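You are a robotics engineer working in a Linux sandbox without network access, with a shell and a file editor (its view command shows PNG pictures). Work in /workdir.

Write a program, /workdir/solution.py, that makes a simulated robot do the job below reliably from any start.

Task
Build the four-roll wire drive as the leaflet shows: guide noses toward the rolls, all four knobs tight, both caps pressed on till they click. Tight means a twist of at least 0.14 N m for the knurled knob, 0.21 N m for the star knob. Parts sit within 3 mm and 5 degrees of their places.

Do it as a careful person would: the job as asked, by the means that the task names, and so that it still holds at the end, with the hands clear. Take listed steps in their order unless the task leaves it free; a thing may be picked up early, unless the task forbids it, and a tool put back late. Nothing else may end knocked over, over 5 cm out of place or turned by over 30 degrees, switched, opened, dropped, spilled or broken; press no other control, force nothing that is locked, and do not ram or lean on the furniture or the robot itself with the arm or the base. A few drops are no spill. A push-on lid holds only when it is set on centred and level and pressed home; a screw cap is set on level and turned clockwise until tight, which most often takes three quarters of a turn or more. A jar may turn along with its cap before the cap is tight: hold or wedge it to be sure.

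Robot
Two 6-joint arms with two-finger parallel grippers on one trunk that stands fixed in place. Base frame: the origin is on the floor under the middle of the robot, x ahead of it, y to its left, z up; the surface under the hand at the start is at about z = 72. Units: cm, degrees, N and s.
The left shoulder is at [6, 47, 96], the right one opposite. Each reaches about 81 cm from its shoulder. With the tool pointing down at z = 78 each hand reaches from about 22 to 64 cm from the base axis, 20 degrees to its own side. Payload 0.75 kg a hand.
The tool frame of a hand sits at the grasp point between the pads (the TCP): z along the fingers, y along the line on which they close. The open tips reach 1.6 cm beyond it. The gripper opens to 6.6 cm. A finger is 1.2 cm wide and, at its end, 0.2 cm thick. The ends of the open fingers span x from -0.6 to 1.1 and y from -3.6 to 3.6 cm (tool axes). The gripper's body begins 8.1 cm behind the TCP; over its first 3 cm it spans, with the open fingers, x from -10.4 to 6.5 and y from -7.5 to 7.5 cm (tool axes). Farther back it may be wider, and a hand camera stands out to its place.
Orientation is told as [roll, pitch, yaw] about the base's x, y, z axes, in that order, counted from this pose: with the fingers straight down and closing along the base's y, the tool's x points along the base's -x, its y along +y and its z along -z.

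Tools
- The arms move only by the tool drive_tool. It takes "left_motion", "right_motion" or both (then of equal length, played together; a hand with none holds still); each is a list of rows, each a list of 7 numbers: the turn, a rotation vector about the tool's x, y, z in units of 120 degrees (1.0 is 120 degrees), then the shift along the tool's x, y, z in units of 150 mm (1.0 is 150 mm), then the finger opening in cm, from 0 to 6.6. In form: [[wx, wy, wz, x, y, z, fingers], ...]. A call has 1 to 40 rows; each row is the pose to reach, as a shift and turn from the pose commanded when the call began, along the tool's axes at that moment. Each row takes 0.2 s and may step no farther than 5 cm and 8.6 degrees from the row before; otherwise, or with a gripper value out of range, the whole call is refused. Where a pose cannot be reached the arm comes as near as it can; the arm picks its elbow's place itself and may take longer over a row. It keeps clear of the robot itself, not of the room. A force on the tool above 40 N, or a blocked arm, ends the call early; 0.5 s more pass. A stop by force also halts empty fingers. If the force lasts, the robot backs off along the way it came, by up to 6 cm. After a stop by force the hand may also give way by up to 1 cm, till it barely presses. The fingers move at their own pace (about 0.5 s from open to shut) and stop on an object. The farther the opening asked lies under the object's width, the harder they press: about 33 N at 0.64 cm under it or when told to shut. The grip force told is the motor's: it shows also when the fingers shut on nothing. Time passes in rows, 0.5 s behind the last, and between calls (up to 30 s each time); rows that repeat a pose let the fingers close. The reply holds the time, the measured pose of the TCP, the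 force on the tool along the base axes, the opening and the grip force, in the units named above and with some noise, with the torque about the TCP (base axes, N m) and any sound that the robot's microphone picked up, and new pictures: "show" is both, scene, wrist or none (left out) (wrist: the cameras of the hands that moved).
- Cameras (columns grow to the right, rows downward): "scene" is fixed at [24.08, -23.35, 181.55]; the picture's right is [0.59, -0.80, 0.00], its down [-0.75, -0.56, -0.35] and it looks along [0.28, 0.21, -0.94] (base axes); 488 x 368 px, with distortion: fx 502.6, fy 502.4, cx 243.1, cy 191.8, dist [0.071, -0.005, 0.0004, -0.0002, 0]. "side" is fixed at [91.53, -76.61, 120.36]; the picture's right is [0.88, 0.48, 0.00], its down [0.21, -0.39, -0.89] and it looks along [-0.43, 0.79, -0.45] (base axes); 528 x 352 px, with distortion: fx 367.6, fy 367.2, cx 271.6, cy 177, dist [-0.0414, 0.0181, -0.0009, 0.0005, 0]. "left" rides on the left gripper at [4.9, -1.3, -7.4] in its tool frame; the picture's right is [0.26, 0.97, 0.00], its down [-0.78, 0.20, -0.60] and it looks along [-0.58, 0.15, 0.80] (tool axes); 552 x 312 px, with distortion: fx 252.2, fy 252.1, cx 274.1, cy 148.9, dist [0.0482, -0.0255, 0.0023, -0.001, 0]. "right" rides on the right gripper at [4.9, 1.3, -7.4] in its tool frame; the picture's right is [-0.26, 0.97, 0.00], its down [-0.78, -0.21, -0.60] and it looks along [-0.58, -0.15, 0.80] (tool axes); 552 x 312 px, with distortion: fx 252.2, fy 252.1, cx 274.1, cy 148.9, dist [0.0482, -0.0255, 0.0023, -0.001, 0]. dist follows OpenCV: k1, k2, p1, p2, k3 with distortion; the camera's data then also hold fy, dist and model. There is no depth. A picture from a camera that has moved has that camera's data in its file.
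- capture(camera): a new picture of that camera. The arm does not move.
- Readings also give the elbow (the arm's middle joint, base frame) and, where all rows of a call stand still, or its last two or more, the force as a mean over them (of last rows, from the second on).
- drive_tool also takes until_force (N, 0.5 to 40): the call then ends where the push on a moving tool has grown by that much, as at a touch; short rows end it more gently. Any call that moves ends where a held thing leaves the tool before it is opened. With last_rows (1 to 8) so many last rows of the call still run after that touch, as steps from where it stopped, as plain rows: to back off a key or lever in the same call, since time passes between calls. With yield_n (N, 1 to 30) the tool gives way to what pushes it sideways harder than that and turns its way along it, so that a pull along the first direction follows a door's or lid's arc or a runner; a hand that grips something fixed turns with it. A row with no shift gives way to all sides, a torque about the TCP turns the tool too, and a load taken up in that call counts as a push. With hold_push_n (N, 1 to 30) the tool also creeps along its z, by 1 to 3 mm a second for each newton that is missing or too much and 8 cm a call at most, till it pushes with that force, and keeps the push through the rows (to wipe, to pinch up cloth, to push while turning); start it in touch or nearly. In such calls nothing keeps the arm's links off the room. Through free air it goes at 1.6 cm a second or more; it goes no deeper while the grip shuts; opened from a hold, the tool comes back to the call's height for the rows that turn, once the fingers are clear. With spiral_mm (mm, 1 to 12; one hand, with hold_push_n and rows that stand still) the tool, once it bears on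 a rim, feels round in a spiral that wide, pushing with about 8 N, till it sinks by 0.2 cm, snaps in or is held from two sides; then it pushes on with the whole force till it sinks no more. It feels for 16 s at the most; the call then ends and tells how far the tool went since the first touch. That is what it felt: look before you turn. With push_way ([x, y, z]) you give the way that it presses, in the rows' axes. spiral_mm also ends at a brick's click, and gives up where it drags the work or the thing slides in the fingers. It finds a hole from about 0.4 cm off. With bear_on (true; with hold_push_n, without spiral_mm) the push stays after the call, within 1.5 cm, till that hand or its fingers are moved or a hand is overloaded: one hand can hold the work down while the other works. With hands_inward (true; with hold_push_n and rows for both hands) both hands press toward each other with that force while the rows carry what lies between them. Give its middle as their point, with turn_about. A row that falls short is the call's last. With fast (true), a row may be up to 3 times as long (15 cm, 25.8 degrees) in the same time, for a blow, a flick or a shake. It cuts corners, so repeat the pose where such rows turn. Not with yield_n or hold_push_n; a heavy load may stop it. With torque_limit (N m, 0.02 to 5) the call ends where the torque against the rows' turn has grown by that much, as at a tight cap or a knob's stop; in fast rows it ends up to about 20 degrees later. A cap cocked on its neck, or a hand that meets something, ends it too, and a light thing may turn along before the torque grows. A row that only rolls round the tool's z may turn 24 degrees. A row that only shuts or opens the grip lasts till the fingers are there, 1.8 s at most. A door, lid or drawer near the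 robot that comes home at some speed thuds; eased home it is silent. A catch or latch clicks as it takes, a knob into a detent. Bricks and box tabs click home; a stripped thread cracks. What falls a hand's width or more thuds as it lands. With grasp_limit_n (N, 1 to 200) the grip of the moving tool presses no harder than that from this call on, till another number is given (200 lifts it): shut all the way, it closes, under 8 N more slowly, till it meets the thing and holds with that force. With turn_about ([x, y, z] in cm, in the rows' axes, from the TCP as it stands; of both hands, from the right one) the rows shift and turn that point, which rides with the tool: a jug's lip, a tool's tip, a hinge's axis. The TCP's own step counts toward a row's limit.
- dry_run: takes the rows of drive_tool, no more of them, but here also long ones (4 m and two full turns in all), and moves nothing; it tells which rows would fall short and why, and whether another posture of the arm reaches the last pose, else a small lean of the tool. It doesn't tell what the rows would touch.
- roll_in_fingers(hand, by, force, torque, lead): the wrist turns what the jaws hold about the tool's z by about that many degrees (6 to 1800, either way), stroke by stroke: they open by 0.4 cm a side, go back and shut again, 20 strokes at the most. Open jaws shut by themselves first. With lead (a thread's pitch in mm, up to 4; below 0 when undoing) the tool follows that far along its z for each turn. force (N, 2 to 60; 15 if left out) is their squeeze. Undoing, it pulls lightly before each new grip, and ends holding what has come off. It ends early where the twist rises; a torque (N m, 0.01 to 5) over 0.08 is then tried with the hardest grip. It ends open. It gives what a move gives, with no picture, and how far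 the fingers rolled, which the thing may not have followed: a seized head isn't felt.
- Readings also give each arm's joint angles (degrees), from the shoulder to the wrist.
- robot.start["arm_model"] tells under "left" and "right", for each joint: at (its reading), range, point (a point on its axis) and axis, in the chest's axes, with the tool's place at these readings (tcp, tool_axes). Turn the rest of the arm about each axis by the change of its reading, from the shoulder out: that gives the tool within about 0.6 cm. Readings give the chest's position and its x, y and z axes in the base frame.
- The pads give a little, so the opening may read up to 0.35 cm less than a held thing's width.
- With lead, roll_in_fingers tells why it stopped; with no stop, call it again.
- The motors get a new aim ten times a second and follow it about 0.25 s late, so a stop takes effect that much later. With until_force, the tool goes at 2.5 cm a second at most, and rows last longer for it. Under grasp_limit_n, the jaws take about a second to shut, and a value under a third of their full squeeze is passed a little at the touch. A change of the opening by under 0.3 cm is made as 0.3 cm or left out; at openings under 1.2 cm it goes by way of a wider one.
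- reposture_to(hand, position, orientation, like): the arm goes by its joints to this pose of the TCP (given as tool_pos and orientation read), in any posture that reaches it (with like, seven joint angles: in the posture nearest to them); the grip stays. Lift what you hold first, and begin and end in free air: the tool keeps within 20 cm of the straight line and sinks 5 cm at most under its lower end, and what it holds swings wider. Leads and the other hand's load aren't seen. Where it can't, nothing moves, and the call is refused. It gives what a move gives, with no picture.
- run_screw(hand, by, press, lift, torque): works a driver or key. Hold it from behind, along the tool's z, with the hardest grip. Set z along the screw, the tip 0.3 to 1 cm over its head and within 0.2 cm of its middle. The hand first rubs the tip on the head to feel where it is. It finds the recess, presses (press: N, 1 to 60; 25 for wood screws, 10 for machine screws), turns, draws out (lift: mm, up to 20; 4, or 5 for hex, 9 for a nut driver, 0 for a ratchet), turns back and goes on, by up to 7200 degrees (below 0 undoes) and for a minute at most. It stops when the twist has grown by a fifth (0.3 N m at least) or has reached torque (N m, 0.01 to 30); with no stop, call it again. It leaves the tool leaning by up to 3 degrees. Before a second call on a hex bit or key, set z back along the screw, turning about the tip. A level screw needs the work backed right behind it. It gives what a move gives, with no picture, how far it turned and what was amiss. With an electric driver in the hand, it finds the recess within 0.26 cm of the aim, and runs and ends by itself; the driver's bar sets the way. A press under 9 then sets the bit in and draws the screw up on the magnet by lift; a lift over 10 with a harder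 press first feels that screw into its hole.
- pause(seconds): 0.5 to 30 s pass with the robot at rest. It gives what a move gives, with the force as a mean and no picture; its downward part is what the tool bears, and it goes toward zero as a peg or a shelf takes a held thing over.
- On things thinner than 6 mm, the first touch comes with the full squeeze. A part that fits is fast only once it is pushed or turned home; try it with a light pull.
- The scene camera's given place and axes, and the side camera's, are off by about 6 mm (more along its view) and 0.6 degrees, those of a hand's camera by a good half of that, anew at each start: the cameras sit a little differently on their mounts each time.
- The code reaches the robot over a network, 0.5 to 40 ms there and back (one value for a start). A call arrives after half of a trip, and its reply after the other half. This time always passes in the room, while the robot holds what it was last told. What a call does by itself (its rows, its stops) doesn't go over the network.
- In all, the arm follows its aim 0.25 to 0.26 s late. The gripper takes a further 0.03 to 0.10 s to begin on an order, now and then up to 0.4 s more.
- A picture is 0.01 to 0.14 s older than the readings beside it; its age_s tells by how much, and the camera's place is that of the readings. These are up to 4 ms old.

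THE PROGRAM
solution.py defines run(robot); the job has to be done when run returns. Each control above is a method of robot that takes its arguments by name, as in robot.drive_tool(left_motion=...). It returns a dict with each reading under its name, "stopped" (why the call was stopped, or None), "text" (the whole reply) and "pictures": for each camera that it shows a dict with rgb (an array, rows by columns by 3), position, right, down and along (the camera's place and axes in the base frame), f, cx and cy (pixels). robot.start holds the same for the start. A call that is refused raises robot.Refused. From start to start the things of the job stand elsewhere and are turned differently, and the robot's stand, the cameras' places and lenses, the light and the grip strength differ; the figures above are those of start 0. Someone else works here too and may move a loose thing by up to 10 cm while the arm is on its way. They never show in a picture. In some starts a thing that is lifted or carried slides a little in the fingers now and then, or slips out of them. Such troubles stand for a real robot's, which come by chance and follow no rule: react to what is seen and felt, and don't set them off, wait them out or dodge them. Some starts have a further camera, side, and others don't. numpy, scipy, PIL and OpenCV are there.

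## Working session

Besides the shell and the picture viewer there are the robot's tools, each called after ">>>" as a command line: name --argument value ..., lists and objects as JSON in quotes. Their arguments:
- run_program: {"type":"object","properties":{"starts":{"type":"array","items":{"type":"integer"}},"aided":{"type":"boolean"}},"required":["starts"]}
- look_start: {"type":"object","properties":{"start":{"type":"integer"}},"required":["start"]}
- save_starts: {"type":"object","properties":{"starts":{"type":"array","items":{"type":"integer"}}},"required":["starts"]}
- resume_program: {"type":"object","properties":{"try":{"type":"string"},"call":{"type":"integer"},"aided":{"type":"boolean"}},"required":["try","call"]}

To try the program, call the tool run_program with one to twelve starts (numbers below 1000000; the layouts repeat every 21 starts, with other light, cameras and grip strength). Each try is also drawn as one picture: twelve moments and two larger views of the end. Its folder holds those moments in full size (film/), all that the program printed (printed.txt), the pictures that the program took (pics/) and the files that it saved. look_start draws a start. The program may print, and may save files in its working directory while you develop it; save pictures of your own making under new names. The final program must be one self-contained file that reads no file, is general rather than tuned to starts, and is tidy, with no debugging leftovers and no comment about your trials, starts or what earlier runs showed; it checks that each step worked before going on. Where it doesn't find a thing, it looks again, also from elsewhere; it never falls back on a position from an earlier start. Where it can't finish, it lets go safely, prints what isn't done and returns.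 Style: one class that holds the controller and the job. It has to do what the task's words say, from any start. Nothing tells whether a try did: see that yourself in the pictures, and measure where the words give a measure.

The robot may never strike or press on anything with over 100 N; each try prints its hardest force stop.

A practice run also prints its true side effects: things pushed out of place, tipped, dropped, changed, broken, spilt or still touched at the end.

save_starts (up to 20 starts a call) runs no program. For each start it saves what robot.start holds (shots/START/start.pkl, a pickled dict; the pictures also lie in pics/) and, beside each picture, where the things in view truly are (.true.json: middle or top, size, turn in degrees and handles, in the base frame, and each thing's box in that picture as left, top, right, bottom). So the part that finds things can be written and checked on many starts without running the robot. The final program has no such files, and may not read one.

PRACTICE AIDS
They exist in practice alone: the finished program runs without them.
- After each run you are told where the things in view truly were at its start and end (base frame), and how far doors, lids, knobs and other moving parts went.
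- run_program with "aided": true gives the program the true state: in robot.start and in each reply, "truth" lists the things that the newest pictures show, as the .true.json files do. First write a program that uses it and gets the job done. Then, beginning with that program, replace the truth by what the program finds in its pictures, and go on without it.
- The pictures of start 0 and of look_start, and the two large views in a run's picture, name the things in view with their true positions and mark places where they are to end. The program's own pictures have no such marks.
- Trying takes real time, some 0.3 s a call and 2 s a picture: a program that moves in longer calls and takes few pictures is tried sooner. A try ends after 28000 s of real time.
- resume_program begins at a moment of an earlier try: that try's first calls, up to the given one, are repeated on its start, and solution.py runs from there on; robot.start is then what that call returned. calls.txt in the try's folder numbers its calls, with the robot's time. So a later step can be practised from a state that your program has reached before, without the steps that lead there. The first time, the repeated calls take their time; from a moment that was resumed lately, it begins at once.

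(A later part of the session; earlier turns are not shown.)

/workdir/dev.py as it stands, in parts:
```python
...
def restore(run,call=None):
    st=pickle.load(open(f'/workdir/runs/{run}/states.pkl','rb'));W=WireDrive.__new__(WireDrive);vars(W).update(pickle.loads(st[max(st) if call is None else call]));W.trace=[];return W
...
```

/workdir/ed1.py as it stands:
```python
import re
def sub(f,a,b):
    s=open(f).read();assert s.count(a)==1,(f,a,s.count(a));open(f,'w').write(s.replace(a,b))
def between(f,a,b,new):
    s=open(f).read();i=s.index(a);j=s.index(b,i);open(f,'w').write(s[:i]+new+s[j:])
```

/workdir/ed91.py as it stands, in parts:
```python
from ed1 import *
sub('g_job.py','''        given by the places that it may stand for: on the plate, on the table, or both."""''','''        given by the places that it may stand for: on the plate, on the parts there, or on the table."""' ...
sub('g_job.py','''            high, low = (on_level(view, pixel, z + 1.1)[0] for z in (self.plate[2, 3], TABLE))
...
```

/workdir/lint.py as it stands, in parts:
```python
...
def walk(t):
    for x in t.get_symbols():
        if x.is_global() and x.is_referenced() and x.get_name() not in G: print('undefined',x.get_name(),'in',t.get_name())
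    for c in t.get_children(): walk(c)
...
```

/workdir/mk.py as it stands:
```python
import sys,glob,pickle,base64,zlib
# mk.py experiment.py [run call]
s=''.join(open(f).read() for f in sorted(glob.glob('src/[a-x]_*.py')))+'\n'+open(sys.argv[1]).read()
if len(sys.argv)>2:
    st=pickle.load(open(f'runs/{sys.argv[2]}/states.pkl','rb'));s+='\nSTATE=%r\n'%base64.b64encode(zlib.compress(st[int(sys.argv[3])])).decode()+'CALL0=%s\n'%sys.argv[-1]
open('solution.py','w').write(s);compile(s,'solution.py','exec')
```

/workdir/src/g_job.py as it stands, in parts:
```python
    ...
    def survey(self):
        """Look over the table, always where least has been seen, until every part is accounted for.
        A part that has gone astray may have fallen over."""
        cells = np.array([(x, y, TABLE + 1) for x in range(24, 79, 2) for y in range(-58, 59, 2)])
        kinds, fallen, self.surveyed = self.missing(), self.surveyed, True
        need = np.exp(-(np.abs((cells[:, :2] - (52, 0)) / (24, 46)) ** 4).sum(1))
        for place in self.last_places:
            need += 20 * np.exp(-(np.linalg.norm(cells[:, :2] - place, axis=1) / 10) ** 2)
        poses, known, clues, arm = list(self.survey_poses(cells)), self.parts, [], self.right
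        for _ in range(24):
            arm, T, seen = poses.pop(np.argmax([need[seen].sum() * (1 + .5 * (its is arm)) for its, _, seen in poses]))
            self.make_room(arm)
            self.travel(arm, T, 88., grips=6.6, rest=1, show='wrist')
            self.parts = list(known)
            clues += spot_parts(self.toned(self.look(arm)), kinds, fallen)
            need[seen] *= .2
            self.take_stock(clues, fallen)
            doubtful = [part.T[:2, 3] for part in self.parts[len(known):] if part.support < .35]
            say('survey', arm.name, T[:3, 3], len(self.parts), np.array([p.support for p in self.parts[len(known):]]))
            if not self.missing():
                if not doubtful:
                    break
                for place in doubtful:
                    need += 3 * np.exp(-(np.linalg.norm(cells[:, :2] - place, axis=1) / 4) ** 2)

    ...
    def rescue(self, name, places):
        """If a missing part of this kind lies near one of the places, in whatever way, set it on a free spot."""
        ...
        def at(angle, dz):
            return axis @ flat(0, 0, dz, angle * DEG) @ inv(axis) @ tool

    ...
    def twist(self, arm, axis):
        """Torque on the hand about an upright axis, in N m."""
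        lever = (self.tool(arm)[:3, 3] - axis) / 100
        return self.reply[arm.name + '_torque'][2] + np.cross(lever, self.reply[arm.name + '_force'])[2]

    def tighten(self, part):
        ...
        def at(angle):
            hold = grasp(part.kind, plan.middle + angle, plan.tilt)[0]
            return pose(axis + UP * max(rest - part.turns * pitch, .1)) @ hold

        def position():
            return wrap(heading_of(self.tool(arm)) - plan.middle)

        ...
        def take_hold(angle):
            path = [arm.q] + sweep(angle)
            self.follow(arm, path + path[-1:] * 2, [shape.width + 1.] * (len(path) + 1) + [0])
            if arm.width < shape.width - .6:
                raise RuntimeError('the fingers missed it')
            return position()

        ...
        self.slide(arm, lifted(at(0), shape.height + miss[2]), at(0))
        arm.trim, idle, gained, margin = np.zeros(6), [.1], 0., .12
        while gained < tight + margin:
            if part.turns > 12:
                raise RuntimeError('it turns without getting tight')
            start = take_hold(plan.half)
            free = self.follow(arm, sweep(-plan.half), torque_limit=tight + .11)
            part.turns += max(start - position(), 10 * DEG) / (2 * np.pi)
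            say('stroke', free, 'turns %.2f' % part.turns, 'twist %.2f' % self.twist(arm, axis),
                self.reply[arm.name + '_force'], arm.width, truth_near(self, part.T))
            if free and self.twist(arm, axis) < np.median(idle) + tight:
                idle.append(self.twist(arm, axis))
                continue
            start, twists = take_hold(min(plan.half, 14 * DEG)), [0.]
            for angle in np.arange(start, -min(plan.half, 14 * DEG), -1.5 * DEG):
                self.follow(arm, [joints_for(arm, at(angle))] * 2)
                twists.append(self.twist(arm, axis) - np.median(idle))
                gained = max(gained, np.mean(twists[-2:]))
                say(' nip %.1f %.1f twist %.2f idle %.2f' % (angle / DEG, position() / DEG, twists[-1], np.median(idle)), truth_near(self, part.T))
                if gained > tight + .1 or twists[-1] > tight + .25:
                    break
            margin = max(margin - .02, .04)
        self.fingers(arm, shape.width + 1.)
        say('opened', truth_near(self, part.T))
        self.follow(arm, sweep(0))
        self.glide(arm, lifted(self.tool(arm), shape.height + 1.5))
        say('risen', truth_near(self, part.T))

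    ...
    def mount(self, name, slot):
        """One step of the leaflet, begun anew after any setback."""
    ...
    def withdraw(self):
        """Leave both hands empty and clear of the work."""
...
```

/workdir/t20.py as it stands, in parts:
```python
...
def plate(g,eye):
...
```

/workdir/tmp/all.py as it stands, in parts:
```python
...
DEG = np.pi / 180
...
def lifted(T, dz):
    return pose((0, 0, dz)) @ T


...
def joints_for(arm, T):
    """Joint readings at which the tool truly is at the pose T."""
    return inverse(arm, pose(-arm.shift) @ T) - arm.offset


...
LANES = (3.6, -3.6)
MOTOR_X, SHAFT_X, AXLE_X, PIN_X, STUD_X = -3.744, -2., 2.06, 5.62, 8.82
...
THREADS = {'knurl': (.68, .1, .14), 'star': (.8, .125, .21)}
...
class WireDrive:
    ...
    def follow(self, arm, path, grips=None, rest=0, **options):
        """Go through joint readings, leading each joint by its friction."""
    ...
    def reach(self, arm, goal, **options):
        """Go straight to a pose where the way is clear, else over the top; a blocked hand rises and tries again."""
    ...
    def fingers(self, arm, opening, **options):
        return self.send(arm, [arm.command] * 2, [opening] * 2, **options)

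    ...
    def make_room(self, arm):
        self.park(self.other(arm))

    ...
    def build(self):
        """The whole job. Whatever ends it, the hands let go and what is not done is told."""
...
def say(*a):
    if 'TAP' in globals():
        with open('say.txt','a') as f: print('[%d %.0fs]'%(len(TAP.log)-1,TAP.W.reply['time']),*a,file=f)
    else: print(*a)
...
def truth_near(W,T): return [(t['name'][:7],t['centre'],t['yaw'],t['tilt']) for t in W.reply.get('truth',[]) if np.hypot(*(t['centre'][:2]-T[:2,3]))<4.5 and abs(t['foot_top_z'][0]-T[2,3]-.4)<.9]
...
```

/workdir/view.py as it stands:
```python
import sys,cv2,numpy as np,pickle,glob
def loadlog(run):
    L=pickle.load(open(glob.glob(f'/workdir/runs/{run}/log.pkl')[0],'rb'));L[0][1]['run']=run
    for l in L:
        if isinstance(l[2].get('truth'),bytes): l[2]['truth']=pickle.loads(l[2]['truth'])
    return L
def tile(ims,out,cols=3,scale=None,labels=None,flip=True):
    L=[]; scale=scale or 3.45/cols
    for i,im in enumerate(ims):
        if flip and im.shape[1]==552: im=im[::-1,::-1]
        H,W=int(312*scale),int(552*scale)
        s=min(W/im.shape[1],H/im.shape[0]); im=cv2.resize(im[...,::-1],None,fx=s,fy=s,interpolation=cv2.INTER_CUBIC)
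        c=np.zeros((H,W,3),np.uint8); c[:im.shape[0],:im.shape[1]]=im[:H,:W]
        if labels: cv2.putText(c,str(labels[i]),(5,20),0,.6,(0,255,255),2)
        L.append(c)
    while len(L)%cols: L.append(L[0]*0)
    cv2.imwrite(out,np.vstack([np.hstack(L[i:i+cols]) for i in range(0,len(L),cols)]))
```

```bash
cd /workdir && for s in 52 53 54 55 56 57 58 59 60 62 63; do echo -n "$s: seated attempts: "; grep "seated" runs/031_start$s/say.txt | awk '{printf "%s ", $4}'; echo -n " | "; grep -c "confirm True" runs/031_start$s/say.txt; done; grep -h "STOPPED" runs/031*/say.txt | sed 's/^\[[0-9]* [0-9]*s\] //' | cut -c1-110 | sed 's/[0-9.]\+/N/g' | sort | uniq -c | sort -rn; grep -h HEARD runs/031*/say.txt | sed 's/^\[[0-9]* [0-9]*s\] //' | cut -c1-110 | sed 's/[0-9.]\+/N/g' | sort | uniq -c | sort -rn
```

```text
52: seated attempts: 0 0 1 0 0 0 0 0 0 0 0 0 0 0 0 0 0 0  | 0
53: seated attempts: 0 0 0 0 0 0 0 0 0 0 0 0 0 0 0 0 0 0  | 0
54: seated attempts: 0 0 0 0 0 0 0 0 0 0 0 0 0 0 0 0 0 0  | 0
55: seated attempts: 0 0 0 0 0 0 0 0 0 0 0 0 0 0 0 0 0 0  | 0
56: seated attempts: 0 0 0 0 0 1 0 0 0 0 0 0 0 0 0 0 0 0  | 0
57: seated attempts: 0 0 0 0 0 0 0 0 0 0 0 0 0 0 0 0 0 0  | 0
58: seated attempts: 0 0 0 0 0 0 0 0 0 0 0 0 0 0 0 0 0 0  | 0
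59: seated attempts: 0 0 0 0 0 1 0 0 0 0 0 0 0 0 0 0 0 0  | 0
60: seated attempts: 0 0 0 0 0 0 0 0 0 0 0 0 0 0 0 0 0 0  | 0
62: seated attempts: 1 0 0 0 0 0 0 0 0 0 0 0 0 0 0 0 0 0  | 0
63: seated attempts: 0 0 0 0 0 0 0 0 0 0 0 0 0 0 0 0 0 0  | 0
     25 STOPPED stopped in row N (right hand): the torque grew by the amount asked; the commanded pose is now the meas
     11 STOPPED stopped in row N (right hand): the force on the tool changed by as much as was asked; the commanded po
      8 STOPPED stopped in row N (right hand): the torque grew by the amount asked; the commanded pose is now the mea
      7 STOPPED stopped in row N (left hand): it sank and bears again, or is held from two sides; the commanded pose i
      6 STOPPED stopped in row N (left hand): the force on the tool changed by as much as was asked; the commanded pos
      4 STOPPED stopped in row N (left hand): the torque grew by the amount asked; the commanded pose is now the measu
      3 STOPPED stopped in row N (left hand): the held thing left the tool; the commanded pose is now the measured one
      2 STOPPED stopped in row N (right hand): the held thing left the tool; the commanded pose is now the measured o
      2 STOPPED stopped in row N (right hand): it sank and bears again, or is held from two sides; the commanded pose 
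      2 STOPPED stopped in row N (left hand): the torque grew by the amount asked; the commanded pose is now the meas
     22 HEARD ['heard: snap']
```

```bash
cd /workdir && for s in 53 55 59; do echo == $s; grep -E " nip |strokes|DONE star|stroke False|opened" runs/031_start$s/say.txt | awk '/strokes/{n++} n>2' | sed -E "s/^\[([0-9]+) [0-9]+s\]/\1/; s/\('(star kn|pressur)', \[[^]]*\],//g" | cut -c1-110 | awk '/ nip /{printf "%s/%s:%s(%s) ", $3,$4,$6,$10; next} {print "\n" $0}' | grep -v '^$'; done
```

```text
== 53
510 strokes right 48.0 39.00233309694803 10.0
10.5/10.7:-0.32() 9.0/9.3:0.08() 7.5/7.8:0.11() 6.0/6.3:0.10() 4.5/4.8:-0.06() 3.0/3.4:0.24() 1.5/2.0:0.05() -0.0/0.5:0.02() -1.5/-1.0:0.10() -3.0/-2.4:0.15() -4.5/-3.9:0.11() -6.0/-5.4:0.12() -7.5/-6.9:0.20() -9.0/-8.6:0.19() 
750 stroke False turns 6.19 twist -0.22 [-0.4, -1.1, -0.7] 3.04 []
10.2/10.2:-0.14() 8.7/9.0:0.10() 7.2/7.5:0.07() 5.7/5.7:0.16() 4.2/4.5:0.11() 2.7/3.2:0.42() 1.2/1.5:0.26() 
759 opened []
761 DONE star 2194.8
781 strokes right 45.0 34.366729420748804 38.0
14.3/14.2:-0.16(-51.0,) 12.8/13.1:0.11(-52.0,) 11.3/11.5:0.25(-54.0,) 9.8/10.2:0.08(-55.0,) 8.3/8.8:0.13(-56.0,) 6.8/6.9:0.09(-57.0,) 5.3/5.8:0.06(-58.0,) 3.8/4.0:0.06(-58.0,) 2.3/2.7:0.01(-58.0,) 0.8/0.9:-0.04(-58.0,) -0.7/-0.4:0.04(-58.0,) -2.2/-1.9:0.07(-58.0,) -3.7/-3.3:0.14(-58.0,) -5.2/-5.3:0.12(-59.0,) -6.7/-6.8:0.06(-59.0,) -8.2/-8.3:0.04(-59.0,) -9.7/-9.4:0.03(-59.0,) -11.2/-11.2:0.05(-59.0,) -12.7/-12.6:0.04(-59.0,) 14.0/14.0:-0.19(-65.0,) 12.5/12.6:0.01(-65.0,) 11.0/11.1:0.06(-65.0,) 9.5/9.7:0.09(-65.0,) 8.0/8.2:0.20(-65.0,) 6.5/7.0:0.04(-65.0,) 5.0/5.1:0.18(-65.0,) 3.5/4.0:0.11(-65.0,) 2.0/2.5:0.17(-65.0,) 0.5/0.8:0.21(-65.0,) -1.0/-0.6:0.10(-66.0,) -2.5/-2.2:0.06(-66.0,) -4.0/-3.7:0.18(-66.0,) -5.5/-5.2:0.20(-66.0,) -7.0/-6.8:0.07(-66.0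,) -8.5/-8.3:0.14(-66.0,) -10.0/-9.8:0.18(-66.0,) -11.5/-11.1:0.15(-66.0,) -13.0/-12.9:-0.02(-66.0,) 
885 stroke False turns 6.15 twist -0.38 [-2.1, 0.0, -2.5] 3.07 [ -66.0, 0)]
14.7/15.3:-0.29(-66.0,) 13.2/14.4:0.16(-66.0,) 11.7/12.6:0.04(-66.0,) 10.2/11.2:0.08(-66.0,) 8.7/9.5:0.03(-66.0,) 7.2/8.2:0.10(-66.0,) 5.7/6.5:0.05(-66.0,) 4.2/5.2:0.10(-66.0,) 2.7/3.9:0.13(-66.0,) 1.2/2.3:0.21(-66.0,) -0.3/1.0:0.13(-67.0,) -1.8/-0.7:0.02(-67.0,) -3.3/-2.3:0.29(-67.0,) -4.8/-3.5:0.11(-67.0,) -6.3/-5.2:0.21(-67.0,) -7.8/-6.5:0.05(-67.0,) -9.3/-8.2:0.14(-67.0,) -10.8/-9.7:0.11(-67.0,) -12.3/-11.5:0.05(-67.0,) -13.8/-12.8:0.19(-67.0,) 
908 stroke False turns 6.18 twist -0.15 [0.0, 1.2, -2.0] 3.09 [ -67.0, 0)]
14.8/15.2:-0.31(-67.0,) 13.3/14.4:0.12(-67.0,) 11.8/12.8:0.04(-67.0,) 10.3/11.3:0.04(-67.0,) 8.8/9.8:-0.02(-67.0,) 7.3/8.6:0.00(-67.0,) 5.8/7.1:0.11(-67.0,) 4.3/5.2:0.10(-67.0,) 2.8/3.8:0.05(-67.0,) 1.3/2.5:0.29(-68.0,) -0.2/1.0:0.21(-68.0,) -1.7/-0.7:0.20(-68.0,) -3.2/-1.8:0.04(-68.0,) -4.7/-3.4:0.18(-68.0,) -6.2/-5.1:0.36(-68.0,) -7.7/-6.3:0.23(-69.0,) -9.2/-8.2:0.28(-69.0,) -10.7/-9.5:0.32(-69.0,) -12.2/-10.9:0.30(-69.0,) 
929 opened [ -69.0, 0)]
931 DONE star 2679.0
== 55
505 strokes right 45.0 39.19286210971236 18.0
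14.3/14.5:-0.15() 12.8/13.3:0.16() 11.3/11.6:0.16() 9.8/9.9:-0.02() 8.3/8.6:0.13() 6.8/7.2:0.27() 5.3/5.4:0.00() 3.8/4.2:0.22() 2.3/2.9:0.15() 0.8/1.1:0.25() -0.7/-0.4:0.47() 
641 opened []
643 DONE star 2059.0
667 strokes right 42.0 34.50445285607286 42.0
14.5/14.5:-0.18(-53.0,) 13.0/13.1:0.22(-54.0,) 11.5/12.0:0.19(-55.0,) 10.0/10.3:0.19(-56.0,) 8.5/8.9:0.20(-58.0,) 7.0/7.3:0.20(-59.0,) 5.5/5.7:0.24(-60.0,) 4.0/4.5:0.21(-61.0,) 2.5/3.0:0.15(-61.0,) 1.0/1.1:0.21(-62.0,) -0.5/-0.1:0.22(-62.0,) -2.0/-1.9:0.37(-62.0,) -3.5/-3.2:0.18(-62.0,) -5.0/-4.6:0.14(-62.0,) -6.5/-6.5:0.20(-63.0,) -8.0/-7.7:0.07(-63.0,) -9.5/-9.5:0.17(-63.0,) -11.0/-11.1:0.20(-63.0,) -12.5/-12.5:0.11(-63.0,) 
743 stroke False turns 5.90 twist -0.35 [-4.4, -1.8, -1.1] 3.06 [ -64.0, 0)]
14.3/14.6:-0.28(-64.0,) 12.8/13.6:0.14(-64.0,) 11.3/12.4:0.11(-64.0,) 9.8/10.5:0.14(-64.0,) 8.3/9.1:-0.00(-64.0,) 6.8/7.8:0.26(-64.0,) 5.3/6.2:0.23(-64.0,) 3.8/4.9:0.08(-65.0,) 2.3/3.4:0.34(-65.0,) 0.8/2.3:0.20(-65.0,) -0.7/0.5:0.10(-66.0,) -2.2/-1.4:0.26(-66.0,) -3.7/-2.8:0.14(-66.0,) -5.2/-4.1:0.26(-66.0,) -6.7/-5.9:0.31(-67.0,) -8.2/-7.5:0.25(-67.0,) -9.7/-8.9:0.11(-67.0,) -11.2/-10.5:0.25(-67.0,) -12.7/-11.9:0.24(-67.0,) 
764 opened [ -67.0, 0)]
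766 DONE star 2467.2
== 59
537 strokes left 48.0 -39.414121226868076 10.0
10.4/10.4:-0.19() 8.9/9.4:0.15() 7.4/8.0:0.05() 5.9/6.5:0.17() 4.4/4.7:0.08() 2.9/2.9:0.10() 1.4/2.0:0.03() -0.1/0.5:0.16() -1.6/-1.0:0.14() -3.1/-2.5:0.09() -4.6/-3.9:0.15() -6.1/-5.5:0.18() -7.6/-6.8:0.12() -9.1/-8.4:0.38() 
773 stroke False turns 6.02 twist -0.44 [-1.8, 2.2, 4.5] 3.04 []
10.6/10.7:-0.11() 9.1/10.1:0.29() 7.6/8.7:0.17() 6.1/7.4:0.19() 4.6/5.8:0.13() 3.1/4.2:0.16() 1.6/2.4:0.25() 0.1/1.1:0.02() -1.4/-0.9:0.12() -2.9/-2.1:-0.01() -4.4/-3.9:0.13() -5.9/-5.3:0.13() -7.4/-6.7:0.24() -8.9/-7.9:0.09() 10.5/10.7:-0.09() 9.0/9.9:0.36() 7.5/8.5:0.28() 
795 opened []
797 DONE star 2444.2
820 strokes right 45.0 34.98911695489833 38.0
880 stroke False turns 5.89 twist -0.30 [-2.0, -0.6, 4.2] 3.1 [ -120.0, 0)]
14.8/15.4:-0.22(-120.0,) 13.3/14.1:0.25(-120.0,) 11.8/12.8:0.08(-120.0,) 10.3/11.3:0.28(-120.0,) 8.8/10.0:0.16(-120.0,) 7.3/8.5:0.42(-122.0,) 5.8/6.9:0.14(-123.0,) 4.3/5.6:-0.01(-124.0,) 2.8/3.8:0.41(-125.0,) 1.3/2.4:0.10(-126.0,) -0.2/0.9:0.22(-127.0,) -1.7/-0.6:0.30(-128.0,) -3.2/-2.0:0.26(-128.0,) -4.7/-3.8:0.37(-129.0,) 
896 opened [ -129.0, 0)]
898 DONE star 2872.2
```

```bash
cd /workdir && cat > t102.py <<'E'
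import sys,re,glob,numpy as np
import cv2
D={'knurl':[],'star':[]}
for f in sorted(glob.glob('runs/027_*/say.txt')+glob.glob('runs/031_*/say.txt')):
    rows=[];
    for l in open(f):
        if ' strokes ' in l: rows=[];idle=[]
        m=re.search(r"\('(star kn|knurled)', \[[^]]*\], (\S+),",l)
        if ' stroke ' in l and m: rows.append(('s',float(m[2]),float(re.search(r'twist (\S+)',l)[1]),'True' in l))
        if ' nip ' in l and m:
            t,i=re.search(r'twist (\S+) idle (\S+)',l).groups();rows.append(('n',float(m[2]),float(t),float(i)))
        if ('DONE knurl' in l or 'DONE star' in l) and rows:
            y=np.unwrap([r[1] for r in rows],period=360);y=y-y[-1];idle=[r[3] for r in rows if r[0]=='n'][-1]
            D[l.split()[3]].append([(r[0],a,r[2]-(idle if r[0]=='s' else 0),r[3]) for r,a in zip(rows,y)]+[f])
            rows=[]
for k,S in D.items():
    print(k,len(S))
    pts=[]
    for s in S:
        s=s[:-1]
        for a,b in zip(s,s[1:]):
            if b[0]=='n' and a[0]=='n' and b[1]<a[1]: pts.append((b[1],b[2],0))
            if b[0]=='s' and b[3]: pts.append((b[1],b[2],1))
    P=np.array(pts)
    for lo,hi in [(0,1),(1,3),(3,6),(6,10),(10,15),(15,20),(20,30),(30,45),(45,60),(60,90),(90,150),(150,400),(400,3000)]:
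        out=''
        for kind in (0,1):
            m=(P[:,0]>=lo)&(P[:,0]<hi)&(P[:,2]==kind)
            out+='  %s n=%3d %.2f+-%.2f'%('nip' if kind==0 else 'stroke',m.sum(),P[m,1].mean(),P[m,1].std()) if m.any() else ' '*24
        print('  %4d-%4d'%(lo,hi),out)
    print('  total turn', np.round([s[0][1] for s in S]))
E
python t102.py
```

```text
knurl 46
     0-   1   nip n= 32 0.22+-0.06                        
     1-   3   nip n= 19 0.18+-0.03  stroke n=  2 0.23+-0.00
     3-   6   nip n= 13 0.18+-0.03                        
     6-  10   nip n= 15 0.16+-0.03  stroke n=  3 0.19+-0.03
    10-  15   nip n=  5 0.15+-0.02  stroke n=  3 0.16+-0.01
    15-  20                           stroke n=  5 0.11+-0.02
    20-  30                           stroke n= 18 0.05+-0.04
    30-  45                           stroke n=  9 -0.01+-0.01
    45-  60                           stroke n=  1 0.00+-0.00
    60-  90                           stroke n=  3 0.00+-0.02
    90- 150                           stroke n= 39 0.00+-0.02
   150- 400                           stroke n= 99 -0.00+-0.02
   400-3000                           stroke n=644 -0.00+-0.02
  total turn [2017. 2021. 2016. 2018. 2013. 2013. 2013. 2016. 2013. 2012. 2017. 2015.
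 2019. 2009. 2013. 2014. 2014. 2015. 2015. 2014. 2015. 2016. 2020. 2017.
 2012. 2012. 2021. 2016. 2017. 2014. 2017. 2016. 2012. 2027. 2013. 2017.
 2017. 2010. 2013. 2013. 2015. 2012. 2016. 2012. 2013. 2013.]
star 23
     0-   1   nip n= 22 0.33+-0.14                        
     1-   3   nip n= 31 0.22+-0.10  stroke n=  1 0.33+-0.00
     3-   6   nip n= 45 0.20+-0.09  stroke n=  2 0.32+-0.04
     6-  10   nip n= 44 0.20+-0.07  stroke n=  4 0.27+-0.06
    10-  15   nip n= 15 0.17+-0.08  stroke n=  4 0.23+-0.04
    15-  20   nip n=  2 0.18+-0.07  stroke n=  4 0.19+-0.05
    20-  30                           stroke n=  6 0.09+-0.04
    30-  45                           stroke n=  7 0.01+-0.03
    45-  60                           stroke n=  6 -0.01+-0.02
    60-  90                           stroke n= 14 -0.00+-0.03
    90- 150                           stroke n= 29 -0.01+-0.03
   150- 400                           stroke n=127 -0.00+-0.02
   400-3000                           stroke n=824 -0.00+-0.02
  total turn [2122. 2067. 2063. 2130. 2134. 2082. 2068. 2122. 2124. 2067. 2075. 2158.
 2133. 2077. 2112. 2067. 2066. 2074. 2127. 2078. 2060. 2128. 2059.]
```

```bash
cd /workdir && cat > t103.py <<'E'
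import sys,glob,os,dev
from dev import *
# total clockwise turn of each knob from the moment it is over its thread to the end, from the logged truth
for pre in sys.argv[1:]:
  for d in sorted(glob.glob(f'runs/{pre}_*'),key=lambda s:int(s.split('start')[1])):
    run=os.path.basename(d);L=loadlog(run);out=[]
    for kind,nm,lanes in (('knurl','knurled knob',LANES),('star','star knob',LANES)):
        y0=5.5 if restore(run).plate[1,3]>0 else -4.5
        for y in lanes:
            c=np.array([54+(SHAFT_X if kind=='knurl' else STUD_X),y0+y]);ys=[];zs=[]
            for e in L:
                for t in e[2].get('truth') or []:
                    if t['name']==nm and np.hypot(*(t['centre'][:2]-c))<.25 and t['foot_top_z'][0]<77.5+(2.2 if kind=='knurl' else 1)+THREADS[kind][0]+.12: ys.append(t['yaw']);zs.append(t['foot_top_z'][0])
            if len(ys)>10:
                dy=(np.diff(ys)+250)%360-250;u=np.r_[0,np.cumsum(dy)]
                out.append('%s %d (max back %d)'%(kind,-(u[-1]-u.max()),u.max()))
    print(run,out)
E
python t103.py 027 031
```

```text
027_start1 ['knurl 2160 (max back 0)', 'knurl 2160 (max back 0)', 'star 2187 (max back 0)']
027_start4 ['knurl 2160 (max back 0)', 'knurl 2160 (max back 0)', 'star 2187 (max back 0)']
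027_start5 ['knurl 2160 (max back 0)', 'knurl 2160 (max back 0)', 'star 2186 (max back 0)']
027_start6 ['knurl 2160 (max back 0)', 'knurl 2160 (max back 0)', 'star 2186 (max back 0)']
027_start13 ['knurl 2160 (max back 0)', 'knurl 2160 (max back 0)', 'star 2189 (max back 0)']
027_start14 ['knurl 2160 (max back 0)', 'knurl 2160 (max back 0)', 'star 2186 (max back 0)']
027_start15 ['knurl 2160 (max back 0)', 'knurl 2160 (max back 0)', 'star 2186 (max back 0)']
027_start16 ['knurl 2159 (max back 0)', 'knurl 2161 (max back 0)', 'star 2184 (max back 0)']
027_start17 ['knurl 2160 (max back 0)', 'knurl 2160 (max back 0)', 'star 2191 (max back 0)']
027_start18 ['knurl 2160 (max back 0)', 'knurl 2161 (max back 0)', 'star 2189 (max back 0)']
027_start19 ['knurl 2160 (max back 0)', 'knurl 2160 (max back 0)', 'star 2187 (max back 0)']
027_start20 ['knurl 2160 (max back 0)', 'knurl 2159 (max back 0)', 'star 2189 (max back 0)']
031_start52 ['knurl 2160 (max back 1)', 'knurl 2160 (max back 0)', 'star 2185 (max back 0)']
031_start53 ['knurl 2159 (max back 0)', 'knurl 2159 (max back 0)', 'star 2190 (max back 0)']
031_start54 ['knurl 2160 (max back 0)', 'knurl 2160 (max back 0)', 'star 2180 (max back 0)']
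031_start55 ['knurl 2160 (max back 0)', 'knurl 2160 (max back 0)', 'star 2188 (max back 0)']
031_start56 ['knurl 2160 (max back 0)', 'knurl 2157 (max back 0)', 'star 2187 (max back 0)']
031_start57 ['knurl 2160 (max back 0)', 'knurl 2160 (max back 0)', 'star 2187 (max back 0)']
031_start58 ['knurl 2160 (max back 0)', 'knurl 2158 (max back 0)', 'star 2181 (max back 0)']
031_start59 ['knurl 2160 (max back 0)', 'knurl 2160 (max back 0)', 'star 2191 (max back 0)']
031_start60 ['knurl 2160 (max back 0)', 'knurl 2162 (max back 0)', 'star 2182 (max back 0)']
031_start61 []
031_start62 ['knurl 2159 (max back 0)', 'knurl 2154 (max back 0)', 'star 2188 (max back 0)']
031_start63 ['knurl 2160 (max back 0)', 'knurl 2161 (max back 0)', 'star 2181 (max back 0)']
```

```bash
cd /workdir && cat > ed93.py <<'E'
from ed1 import *
sub('g_job.py','''        self.make_room(arm)
        self.reach(arm, lifted(at(0), shape.height + .3), grips=shape.width + 1.)
''','''        def nip():
            """Turn on in small steps; returns the highest twist that two steps in a row have shown."""
            half, twists = min(plan.half, 14 * DEG), [0.]
            for angle in np.arange(take_hold(half), -half, -1.5 * DEG):
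                self.follow(arm, [joints_for(arm, at(angle))] * 2)
                twists.append(self.twist(arm, axis) - np.median(idle))
                say(' nip %.1f %.1f twist %.2f idle %.2f' % (angle / DEG, position() / DEG, twists[-1], np.median(idle)), truth_near(self, part.T))
                if np.mean(twists[-2:]) > tight + .1 or twists[-1] > tight + .25:
                    break
            return np.convolve(twists, (.5, .5)).max()

        self.make_room(arm)
        self.reach(arm, lifted(at(0), shape.height + .3), grips=shape.width + 1.)
''')
between('g_job.py','''                idle.append(self.twist(arm, axis))
''','''        self.fingers(arm, shape.width + 1.)
        say('opened''','''                idle.append(self.twist(arm, axis))
            else:
                gained, margin = max(gained, nip()), max(margin - .02, .04)
        nip()  # the twist is read with much noise, so it gets a last nip on top
''')
sub('g_job.py',"""            say('stroke', free, 'turns %.2f' % part.turns, 'twist %.2f' % self.twist(arm, axis),
                self.reply[arm.name + '_force'], arm.width, truth_near(self, part.T))
""","""            say('stroke', free, 'turns %.2f' % part.turns, 'twist %.2f' % self.twist(arm, axis), self.reply[arm.name + '_force'], arm.width, truth_near(self, part.T))
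""")
E
cd src && PYTHONPATH=.. python ../ed93.py && cd .. && cat > exp35.py <<'E'
def experiment(R,W):
    W.rescue('middle',[np.array([51.8,-4.5,78.5]),np.array([51.4,-4.9,80.4])]);W.last_places=[]
    say('RESULT',W.mount('middle',(0,0,0)))
    W.withdraw()
E
python mk.py exp35.py 031_start61 68 && python lint.py; sed -n '/def tighten/,/# ---.*the job/p' src/g_job.py | grep -v "say("
```

```text
undefined TAP in say
unused ['__init__', 'truepose', 'run', 'STATE', 'CALL0']
    def tighten(self, part):
        """Run a knob down its thread stroke by stroke, then nip it up in small steps till the twist is high enough."""
        plan, (rest, pitch, tight) = self.plan_strokes(part), THREADS[part.kind]
        arm, axis, shape = plan.arm, part.T[:3, 3], KINDS[part.kind]

        def at(angle):
            hold = grasp(part.kind, plan.middle + angle, plan.tilt)[0]
            return pose(axis + UP * max(rest - part.turns * pitch, .1)) @ hold

        def position():
            return wrap(heading_of(self.tool(arm)) - plan.middle)

        def sweep(end):
            start = position()
            angles = start + (end - start) * glide_in(int(abs(end - start) / (6 * DEG)) + 2)
            return [joints_for(arm, at(angle)) for angle in angles]

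        def take_hold(angle):
            path = [arm.q] + sweep(angle)
            self.follow(arm, path + path[-1:] * 2, [shape.width + 1.] * (len(path) + 1) + [0])
            if arm.width < shape.width - .6:
                raise RuntimeError('the fingers missed it')
            return position()

        def nip():
            """Turn on in small steps; returns the highest twist that two steps in a row have shown."""
            half, twists = min(plan.half, 14 * DEG), [0.]
            for angle in np.arange(take_hold(half), -half, -1.5 * DEG):
                self.follow(arm, [joints_for(arm, at(angle))] * 2)
                twists.append(self.twist(arm, axis) - np.median(idle))
                if np.mean(twists[-2:]) > tight + .1 or twists[-1] > tight + .25:
                    break
            return np.convolve(twists, (.5, .5)).max()

        self.make_room(arm)
        self.reach(arm, lifted(at(0), shape.height + .3), grips=shape.width + 1.)
        miss = self.hover(arm, lifted(at(0), shape.height), np.zeros(3), .15, 2)
        self.slide(arm, lifted(at(0), shape.height + miss[2]), at(0))
        arm.trim, idle, gained, margin = np.zeros(6), [.1], 0., .12
        while gained < tight + margin:
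            if part.turns > 12:
                raise RuntimeError('it turns without getting tight')
            start = take_hold(plan.half)
            free = self.follow(arm, sweep(-plan.half), torque_limit=tight + .11)
            part.turns += max(start - position(), 10 * DEG) / (2 * np.pi)
            if free and self.twist(arm, axis) < np.median(idle) + tight:
                idle.append(self.twist(arm, axis))
            else:
                gained, margin = max(gained, nip()), max(margin - .02, .04)
        nip()  # the twist is read with much noise, so it gets a last nip on top
        self.fingers(arm, shape.width + 1.)
        self.follow(arm, sweep(0))
        self.glide(arm, lifted(self.tool(arm), shape.height + 1.5))

    # ------------------------------------------------------------ the job
```

>>> resume_program --try "031_start61" --call 68 --aided true

```text
start 61: the program ran to its end; ended at 385 s after 51 calls; force stops 0; side effects: none; picture: runs/032_start61/film.png
truly, at the start (base frame, cm): motor pinion middle [42.2, 9.0, 72.5], turned -81.0 degrees; inlet wire guide middle [44.1, 19.9, 73.3], turned -107.0 degrees; middle wire guide middle [59.1, 32.2, 73.3], turned -112.0 degrees; outlet wire guide middle [68.5, 17.8, 73.3], turned -73.0 degrees; drive gear middle [50.9, 14.1, 72.5], turned -104.0 degrees; drive roll middle [35.3, 7.9, 72.6], turned -125.0 degrees; pressure arm middle [44.6, -19.0, 73.5], turned -81.0 degrees; pressure roll middle [40.1, -26.0, 72.6], turned -64.0 degrees; drive gear middle [62.1, 12.4, 72.5], turned -85.0 degrees; drive roll middle [56.7, 21.7, 72.6], turned -88.0 degrees; pressure arm middle [59.3, -20.3, 73.5], turned -82.0 degrees; pressure roll middle [48.8, -27.6,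 72.6], turned -99.0 degrees; knurled knob middle [63.9, 18.2, 72.7], turned -72.0 degrees; star knob middle [55.0, -26.6, 73.0], turned -90.0 degrees; axle cap middle [47.3, -36.7, 72.7], turned -108.0 degrees; knurled knob middle [62.3, 25.3, 72.7], turned -97.0 degrees
truly, at the end (base frame, cm): motor pinion middle [42.2, 9.0, 72.5], turned -81.0 degrees; inlet wire guide middle [54.0, 2.9, 78.8], turned -90.0 degrees; middle wire guide middle [54.0, -4.5, 78.8], turned 90.0 degrees; outlet wire guide middle [68.5, 17.8, 73.3], turned -73.0 degrees; drive gear middle [50.9, 14.1, 72.5], turned -104.0 degrees; drive roll middle [35.3, 7.9, 72.6], turned -125.0 degrees; pressure arm middle [44.6, -19.0, 73.5], turned -81.0 degrees; pressure roll middle [40.1, -26.0, 72.6], turned -64.0 degrees; drive gear middle [62.1, 12.4, 72.5], turned -85.0 degrees; drive roll middle [56.7, 21.7, 72.6], turned -88.0 degrees; pressure arm middle [59.3, -20.3, 73.5], turned -82.0 degrees; pressure roll middle [48.8, -27.6, 72.6], turned -99.0 degrees; knurled knob middle [63.9, 18.2, 72.7], turned -72.0 degrees; star knob middle [55.0, -26.6, 73.0], turned -90.0 degrees; axle cap middle [47.3, -36.7, 72.7], turned -108.0 degrees; knurled knob middle [62.3, 25.3, 72.7], turned -97.0 degrees
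== mark 119 end t 385.2
```

```bash
cd /workdir && cat > strip.py <<'E'
import ast,glob,sys
s=''.join(open(f).read() for f in sorted(glob.glob('src/[a-w]_*.py')))
drop=set()
for n in ast.walk(ast.parse(s)):
    if isinstance(n,ast.Expr) and isinstance(n.value,ast.Call) and getattr(n.value.func,'id','')=='say' or isinstance(n,ast.Assign) and getattr(n.targets[0],'attr','')=='stage':
        drop|=set(range(n.lineno,n.end_lineno+1))
s=''.join(l for i,l in enumerate(s.splitlines(True),1) if i not in drop).rstrip('\n')+'\n\n\ndef run(robot):\n    WireDrive(robot).build()\n'
compile(s,'final','exec');open(sys.argv[1],'w').write(s)
print(len(s.splitlines()),'lines; long:',[i for i,l in enumerate(s.splitlines(),1) if len(l)>120])
E
python strip.py tmp/final.py && python lint.py tmp/final.py; python -m pyflakes tmp/final.py 2>&1 | head; awk 'length>120 {print FILENAME": "FNR": "$0}' tmp/final.py; python mk.py full.py; sed -n 1,120p src/b_vis.py
```

```text
2049 lines; long: [675, 713, 751, 806, 810, 1364, 1475, 1724, 1802]
unused ['__init__', 'run']
python3.13: No module named pyflakes
tmp/final.py: 675: FAMILIES = (('inlet', 'press'), ('gear', 'star'), ('outlet', 'pinion', 'knurl', 'cap'), ('middle',), ('drive',), ('arm',))
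tmp/final.py: 713:         table = (cv2.GaussianBlur(small * w, (0, 0), sigma) + .01 * table) / (cv2.GaussianBlur(w, (0, 0), sigma)[..., None] + .01)
tmp/final.py: 751:     covered = hidden(X.reshape(-1, 3), eye, view.blockers).reshape(3, -1) | (sample(body, pixels, cv2.INTER_NEAREST) > 0)
tmp/final.py: 806:             full = silhouette(view, KINDS[name].blocks, guesses[0]).sum() * (way @ view.T[:3, 2]) ** 3 / np.linalg.norm(way)
tmp/final.py: 810:                       for T in search_pose(view, part_model(name), guesses, 14 if name == 'arm' else 7)[:3 + 5 * fallen]]
tmp/final.py: 1364:         turns = range(-180, 180, 30) if KINDS[part.kind].period > 2 else (0, 20, 40) if KINDS[part.kind].period else (0,)
tmp/final.py: 1475:                 self.parts.append(SimpleNamespace(kind=name, T=T, placed=False, fallen=fallen, support=support[i], nose=.5))
tmp/final.py: 1724:             starts = [prior @ step(errors @ (x, 0, z, 0, pivot, 0)) for x in shifts for z in shifts for pivot in (-4, 0, 4)]
tmp/final.py: 1802:         sway = np.linalg.solve(levers, track.T).T + swing * np.sin(2 * np.pi * rows / (8, 10)) / np.linalg.norm(levers, axis=0)


# ---------------------------------------------------------------- pictures and edge fitting
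# An edge model is an array of rows: a point, the edge's direction, and the way to its darker side.

def make_view(picture, T=None):
    if T is None:
        u, _, v = np.linalg.svd(np.transpose([picture['right'], picture['down'], picture['along']]))
        T = pose(picture['position'], u @ v)
    rgb = np.asarray(picture['rgb'], np.float32)
    return SimpleNamespace(
        T=T, rgb=rgb, light=cv2.GaussianBlur((rgb / 255) ** 2.2, (0, 0), .6), size=np.array(rgb.shape[1::-1]),
        focal=np.array([picture['f'], picture.get('fy', picture['f'])]),
        centre=np.array([picture['cx'], picture['cy']]),
        dist=np.array(picture.get('dist', [0] * 5), float), blockers=[], free=np.ones(rgb.shape[:2], bool))


def project(view, X):
    Y = (np.asarray(X, float) - view.T[:3, 3]) @ view.T[:3, :3]
    z = np.maximum(Y[..., 2], .05)
    x, y, k = Y[..., 0] / z, Y[..., 1] / z, view.dist
    r = np.minimum(x * x + y * y, 2.2)
    d = 1 + r * (k[0] + r * (k[1] + r * k[4]))
    return np.stack([x * d + 2 * k[2] * x * y + k[3] * (r + 2 * x * x),
                     y * d + 2 * k[3] * x * y + k[2] * (r + 2 * y * y)], -1) * view.focal + view.centre


def rays(view, pixels):
    K = np.array([[view.focal[0], 0, view.centre[0]], [0, view.focal[1], view.centre[1]], [0, 0, 1]])
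    n = cv2.undistortPoints(np.array(pixels, float).reshape(-1, 1, 2), K, view.dist).reshape(-1, 2)
    d = np.c_[n, np.ones(len(n))] @ view.T[:3, :3].T
    return d / np.linalg.norm(d, axis=1)[:, None]


def sample(image, pixels, how=cv2.INTER_CUBIC):
    m = pixels.astype(np.float32)
    return cv2.remap(image, m[..., 0], m[..., 1], how, borderMode=cv2.BORDER_REPLICATE)


def in_frame(view, X, margin=3):
    u = project(view, X)
    ahead = (X - view.T[:3, 3]) @ view.T[:3, 2] > 1
    return ahead & (u > margin).all(-1) & (u < view.size - 1 - margin).all(-1)


def hidden(X, eye, solids):
    """Which points lie behind one of the convex solids (rows of outward planes) as seen from the eye."""
    out = np.zeros(len(X), bool)
    for S in solids:
        a, b = (eye - X) @ S[:, :3].T, -S[:, 3] - X @ S[:, :3].T
        t = b / np.where(np.abs(a) < 1e-9, 1e-9, a)
        out |= np.maximum(np.where(a < 0, t, -1).max(1), 0) < np.minimum(np.where(a >= 0, t, 2).min(1), 1)
    return out


def circle(r, n=16, x=0., y=0., start=0.):
    a = start + np.arange(n) * 2 * np.pi / n
    return np.c_[x + r * np.cos(a), y + r * np.sin(a)]


def rectangle(a, b, x=0., y=0.):
    return np.array([[x - a, y - b], [x + a, y - b], [x + a, y + b], [x - a, y + b]])


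def prism(outline, z0, z1, shrink=.03):
    e = np.roll(outline, -1, 0) - outline
    n = np.c_[e[:, 1], -e[:, 0]] / np.linalg.norm(e, axis=1)[:, None]
    sides = np.c_[n, np.zeros(len(n)), shrink - (n * outline).sum(1)]
    return np.vstack([sides, [0, 0, 1, shrink - z1], [0, 0, -1, z0 + shrink]])


def line(a, b, n, dark=(0, 0, 0)):
    a, b = np.array(a, float), np.array(b, float)
    t = (.1 + .8 * (np.arange(n) + .5) / n)[:, None]
    return np.c_[a + (b - a) * t, np.tile(np.r_[(b - a) / np.linalg.norm(b - a), dark], (n, 1))]


def arc(r, z, n, middle=0., half=np.pi, x=0., y=0., out=0, up=0):
    a = middle + half * (2 * (np.arange(n) + .5) / n - 1)
    c, s, o = np.cos(a), np.sin(a), np.ones(n)
    return np.c_[x + r * c, y + r * s, z * o, -s, c, 0 * o, out * c, out * s, up * o]


def flanks(r, z0, z1, n, eye, x=0., y=0., out=0):
    """The two outlines of an upright cylinder."""
    a = np.arctan2(eye[1] - y, eye[0] - x)
    h = np.arccos(min(1, r / np.hypot(eye[0] - x, eye[1] - y)))
    ways = [np.array([np.cos(b), np.sin(b), 0]) for b in (a - h, a + h)]
    return np.vstack([line((x, y, z0) + r * w, (x, y, z1) + r * w, n, out * w) for w in ways])


def visible_edges(view, model, T):
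    """Model edges that the view can see, in the model's frame."""
    eye = apply(inv(T), view.T[:3, 3])
    E, solids = model(eye)
    X = apply(T, E[:, :3])
    return E[in_frame(view, X) & ~hidden(E[:, :3], eye, solids) & ~hidden(X, view.T[:3, 3], view.blockers)]


def edge_pixels(view, E, T):
    u = project(view, apply(T, E[:, :3]))
    t = project(view, apply(T, E[:, :3] + .01 * E[:, 3:6])) - u
    t /= np.linalg.norm(t, axis=1)[:, None] + 1e-12
    return u, t, np.c_[t[:, 1], -t[:, 0]]


def match_edges(view, E, T, reach):
    """For each model edge: the nearest picture edge across it, the normal, and whether there is one."""
    u, t, n = edge_pixels(view, E, T)
    s = np.arange(-reach - 1, reach + 1.01, .5)
    P = sum(sample(view.light, u[:, None] + n[:, None] * s[:, None] + t[:, None] * k) for k in (-1, 0, 1)) / 3
    d, s = P[:, 2:] - P[:, :-2], s[1:-1]
    g = np.linalg.norm(d, axis=2)
    contrast = (g / (np.linalg.norm(P[:, 1:-1], axis=2) + .04))[:, 1:-1]
    darker = ((project(view, apply(T, E[:, :3] + .01 * E[:, 6:9])) - u) * n).sum(1)
    crest = (g[:, 1:-1] >= g[:, 2:]) & (g[:, 1:-1] > g[:, :-2]) & (contrast > .026)
    crest &= d[:, 1:-1].sum(2) * np.sign(darker)[:, None] <= 0
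    score = np.where(crest, np.sqrt(contrast) * np.exp(-.5 * (s[1:-1] / (.6 * reach)) ** 2), 0)
    i, k, found = score.argmax(1) + 1, np.arange(len(u)), score.max(1) > 0
    a, b, c = g[k, i - 1], g[k, i], g[k, i + 1]
```

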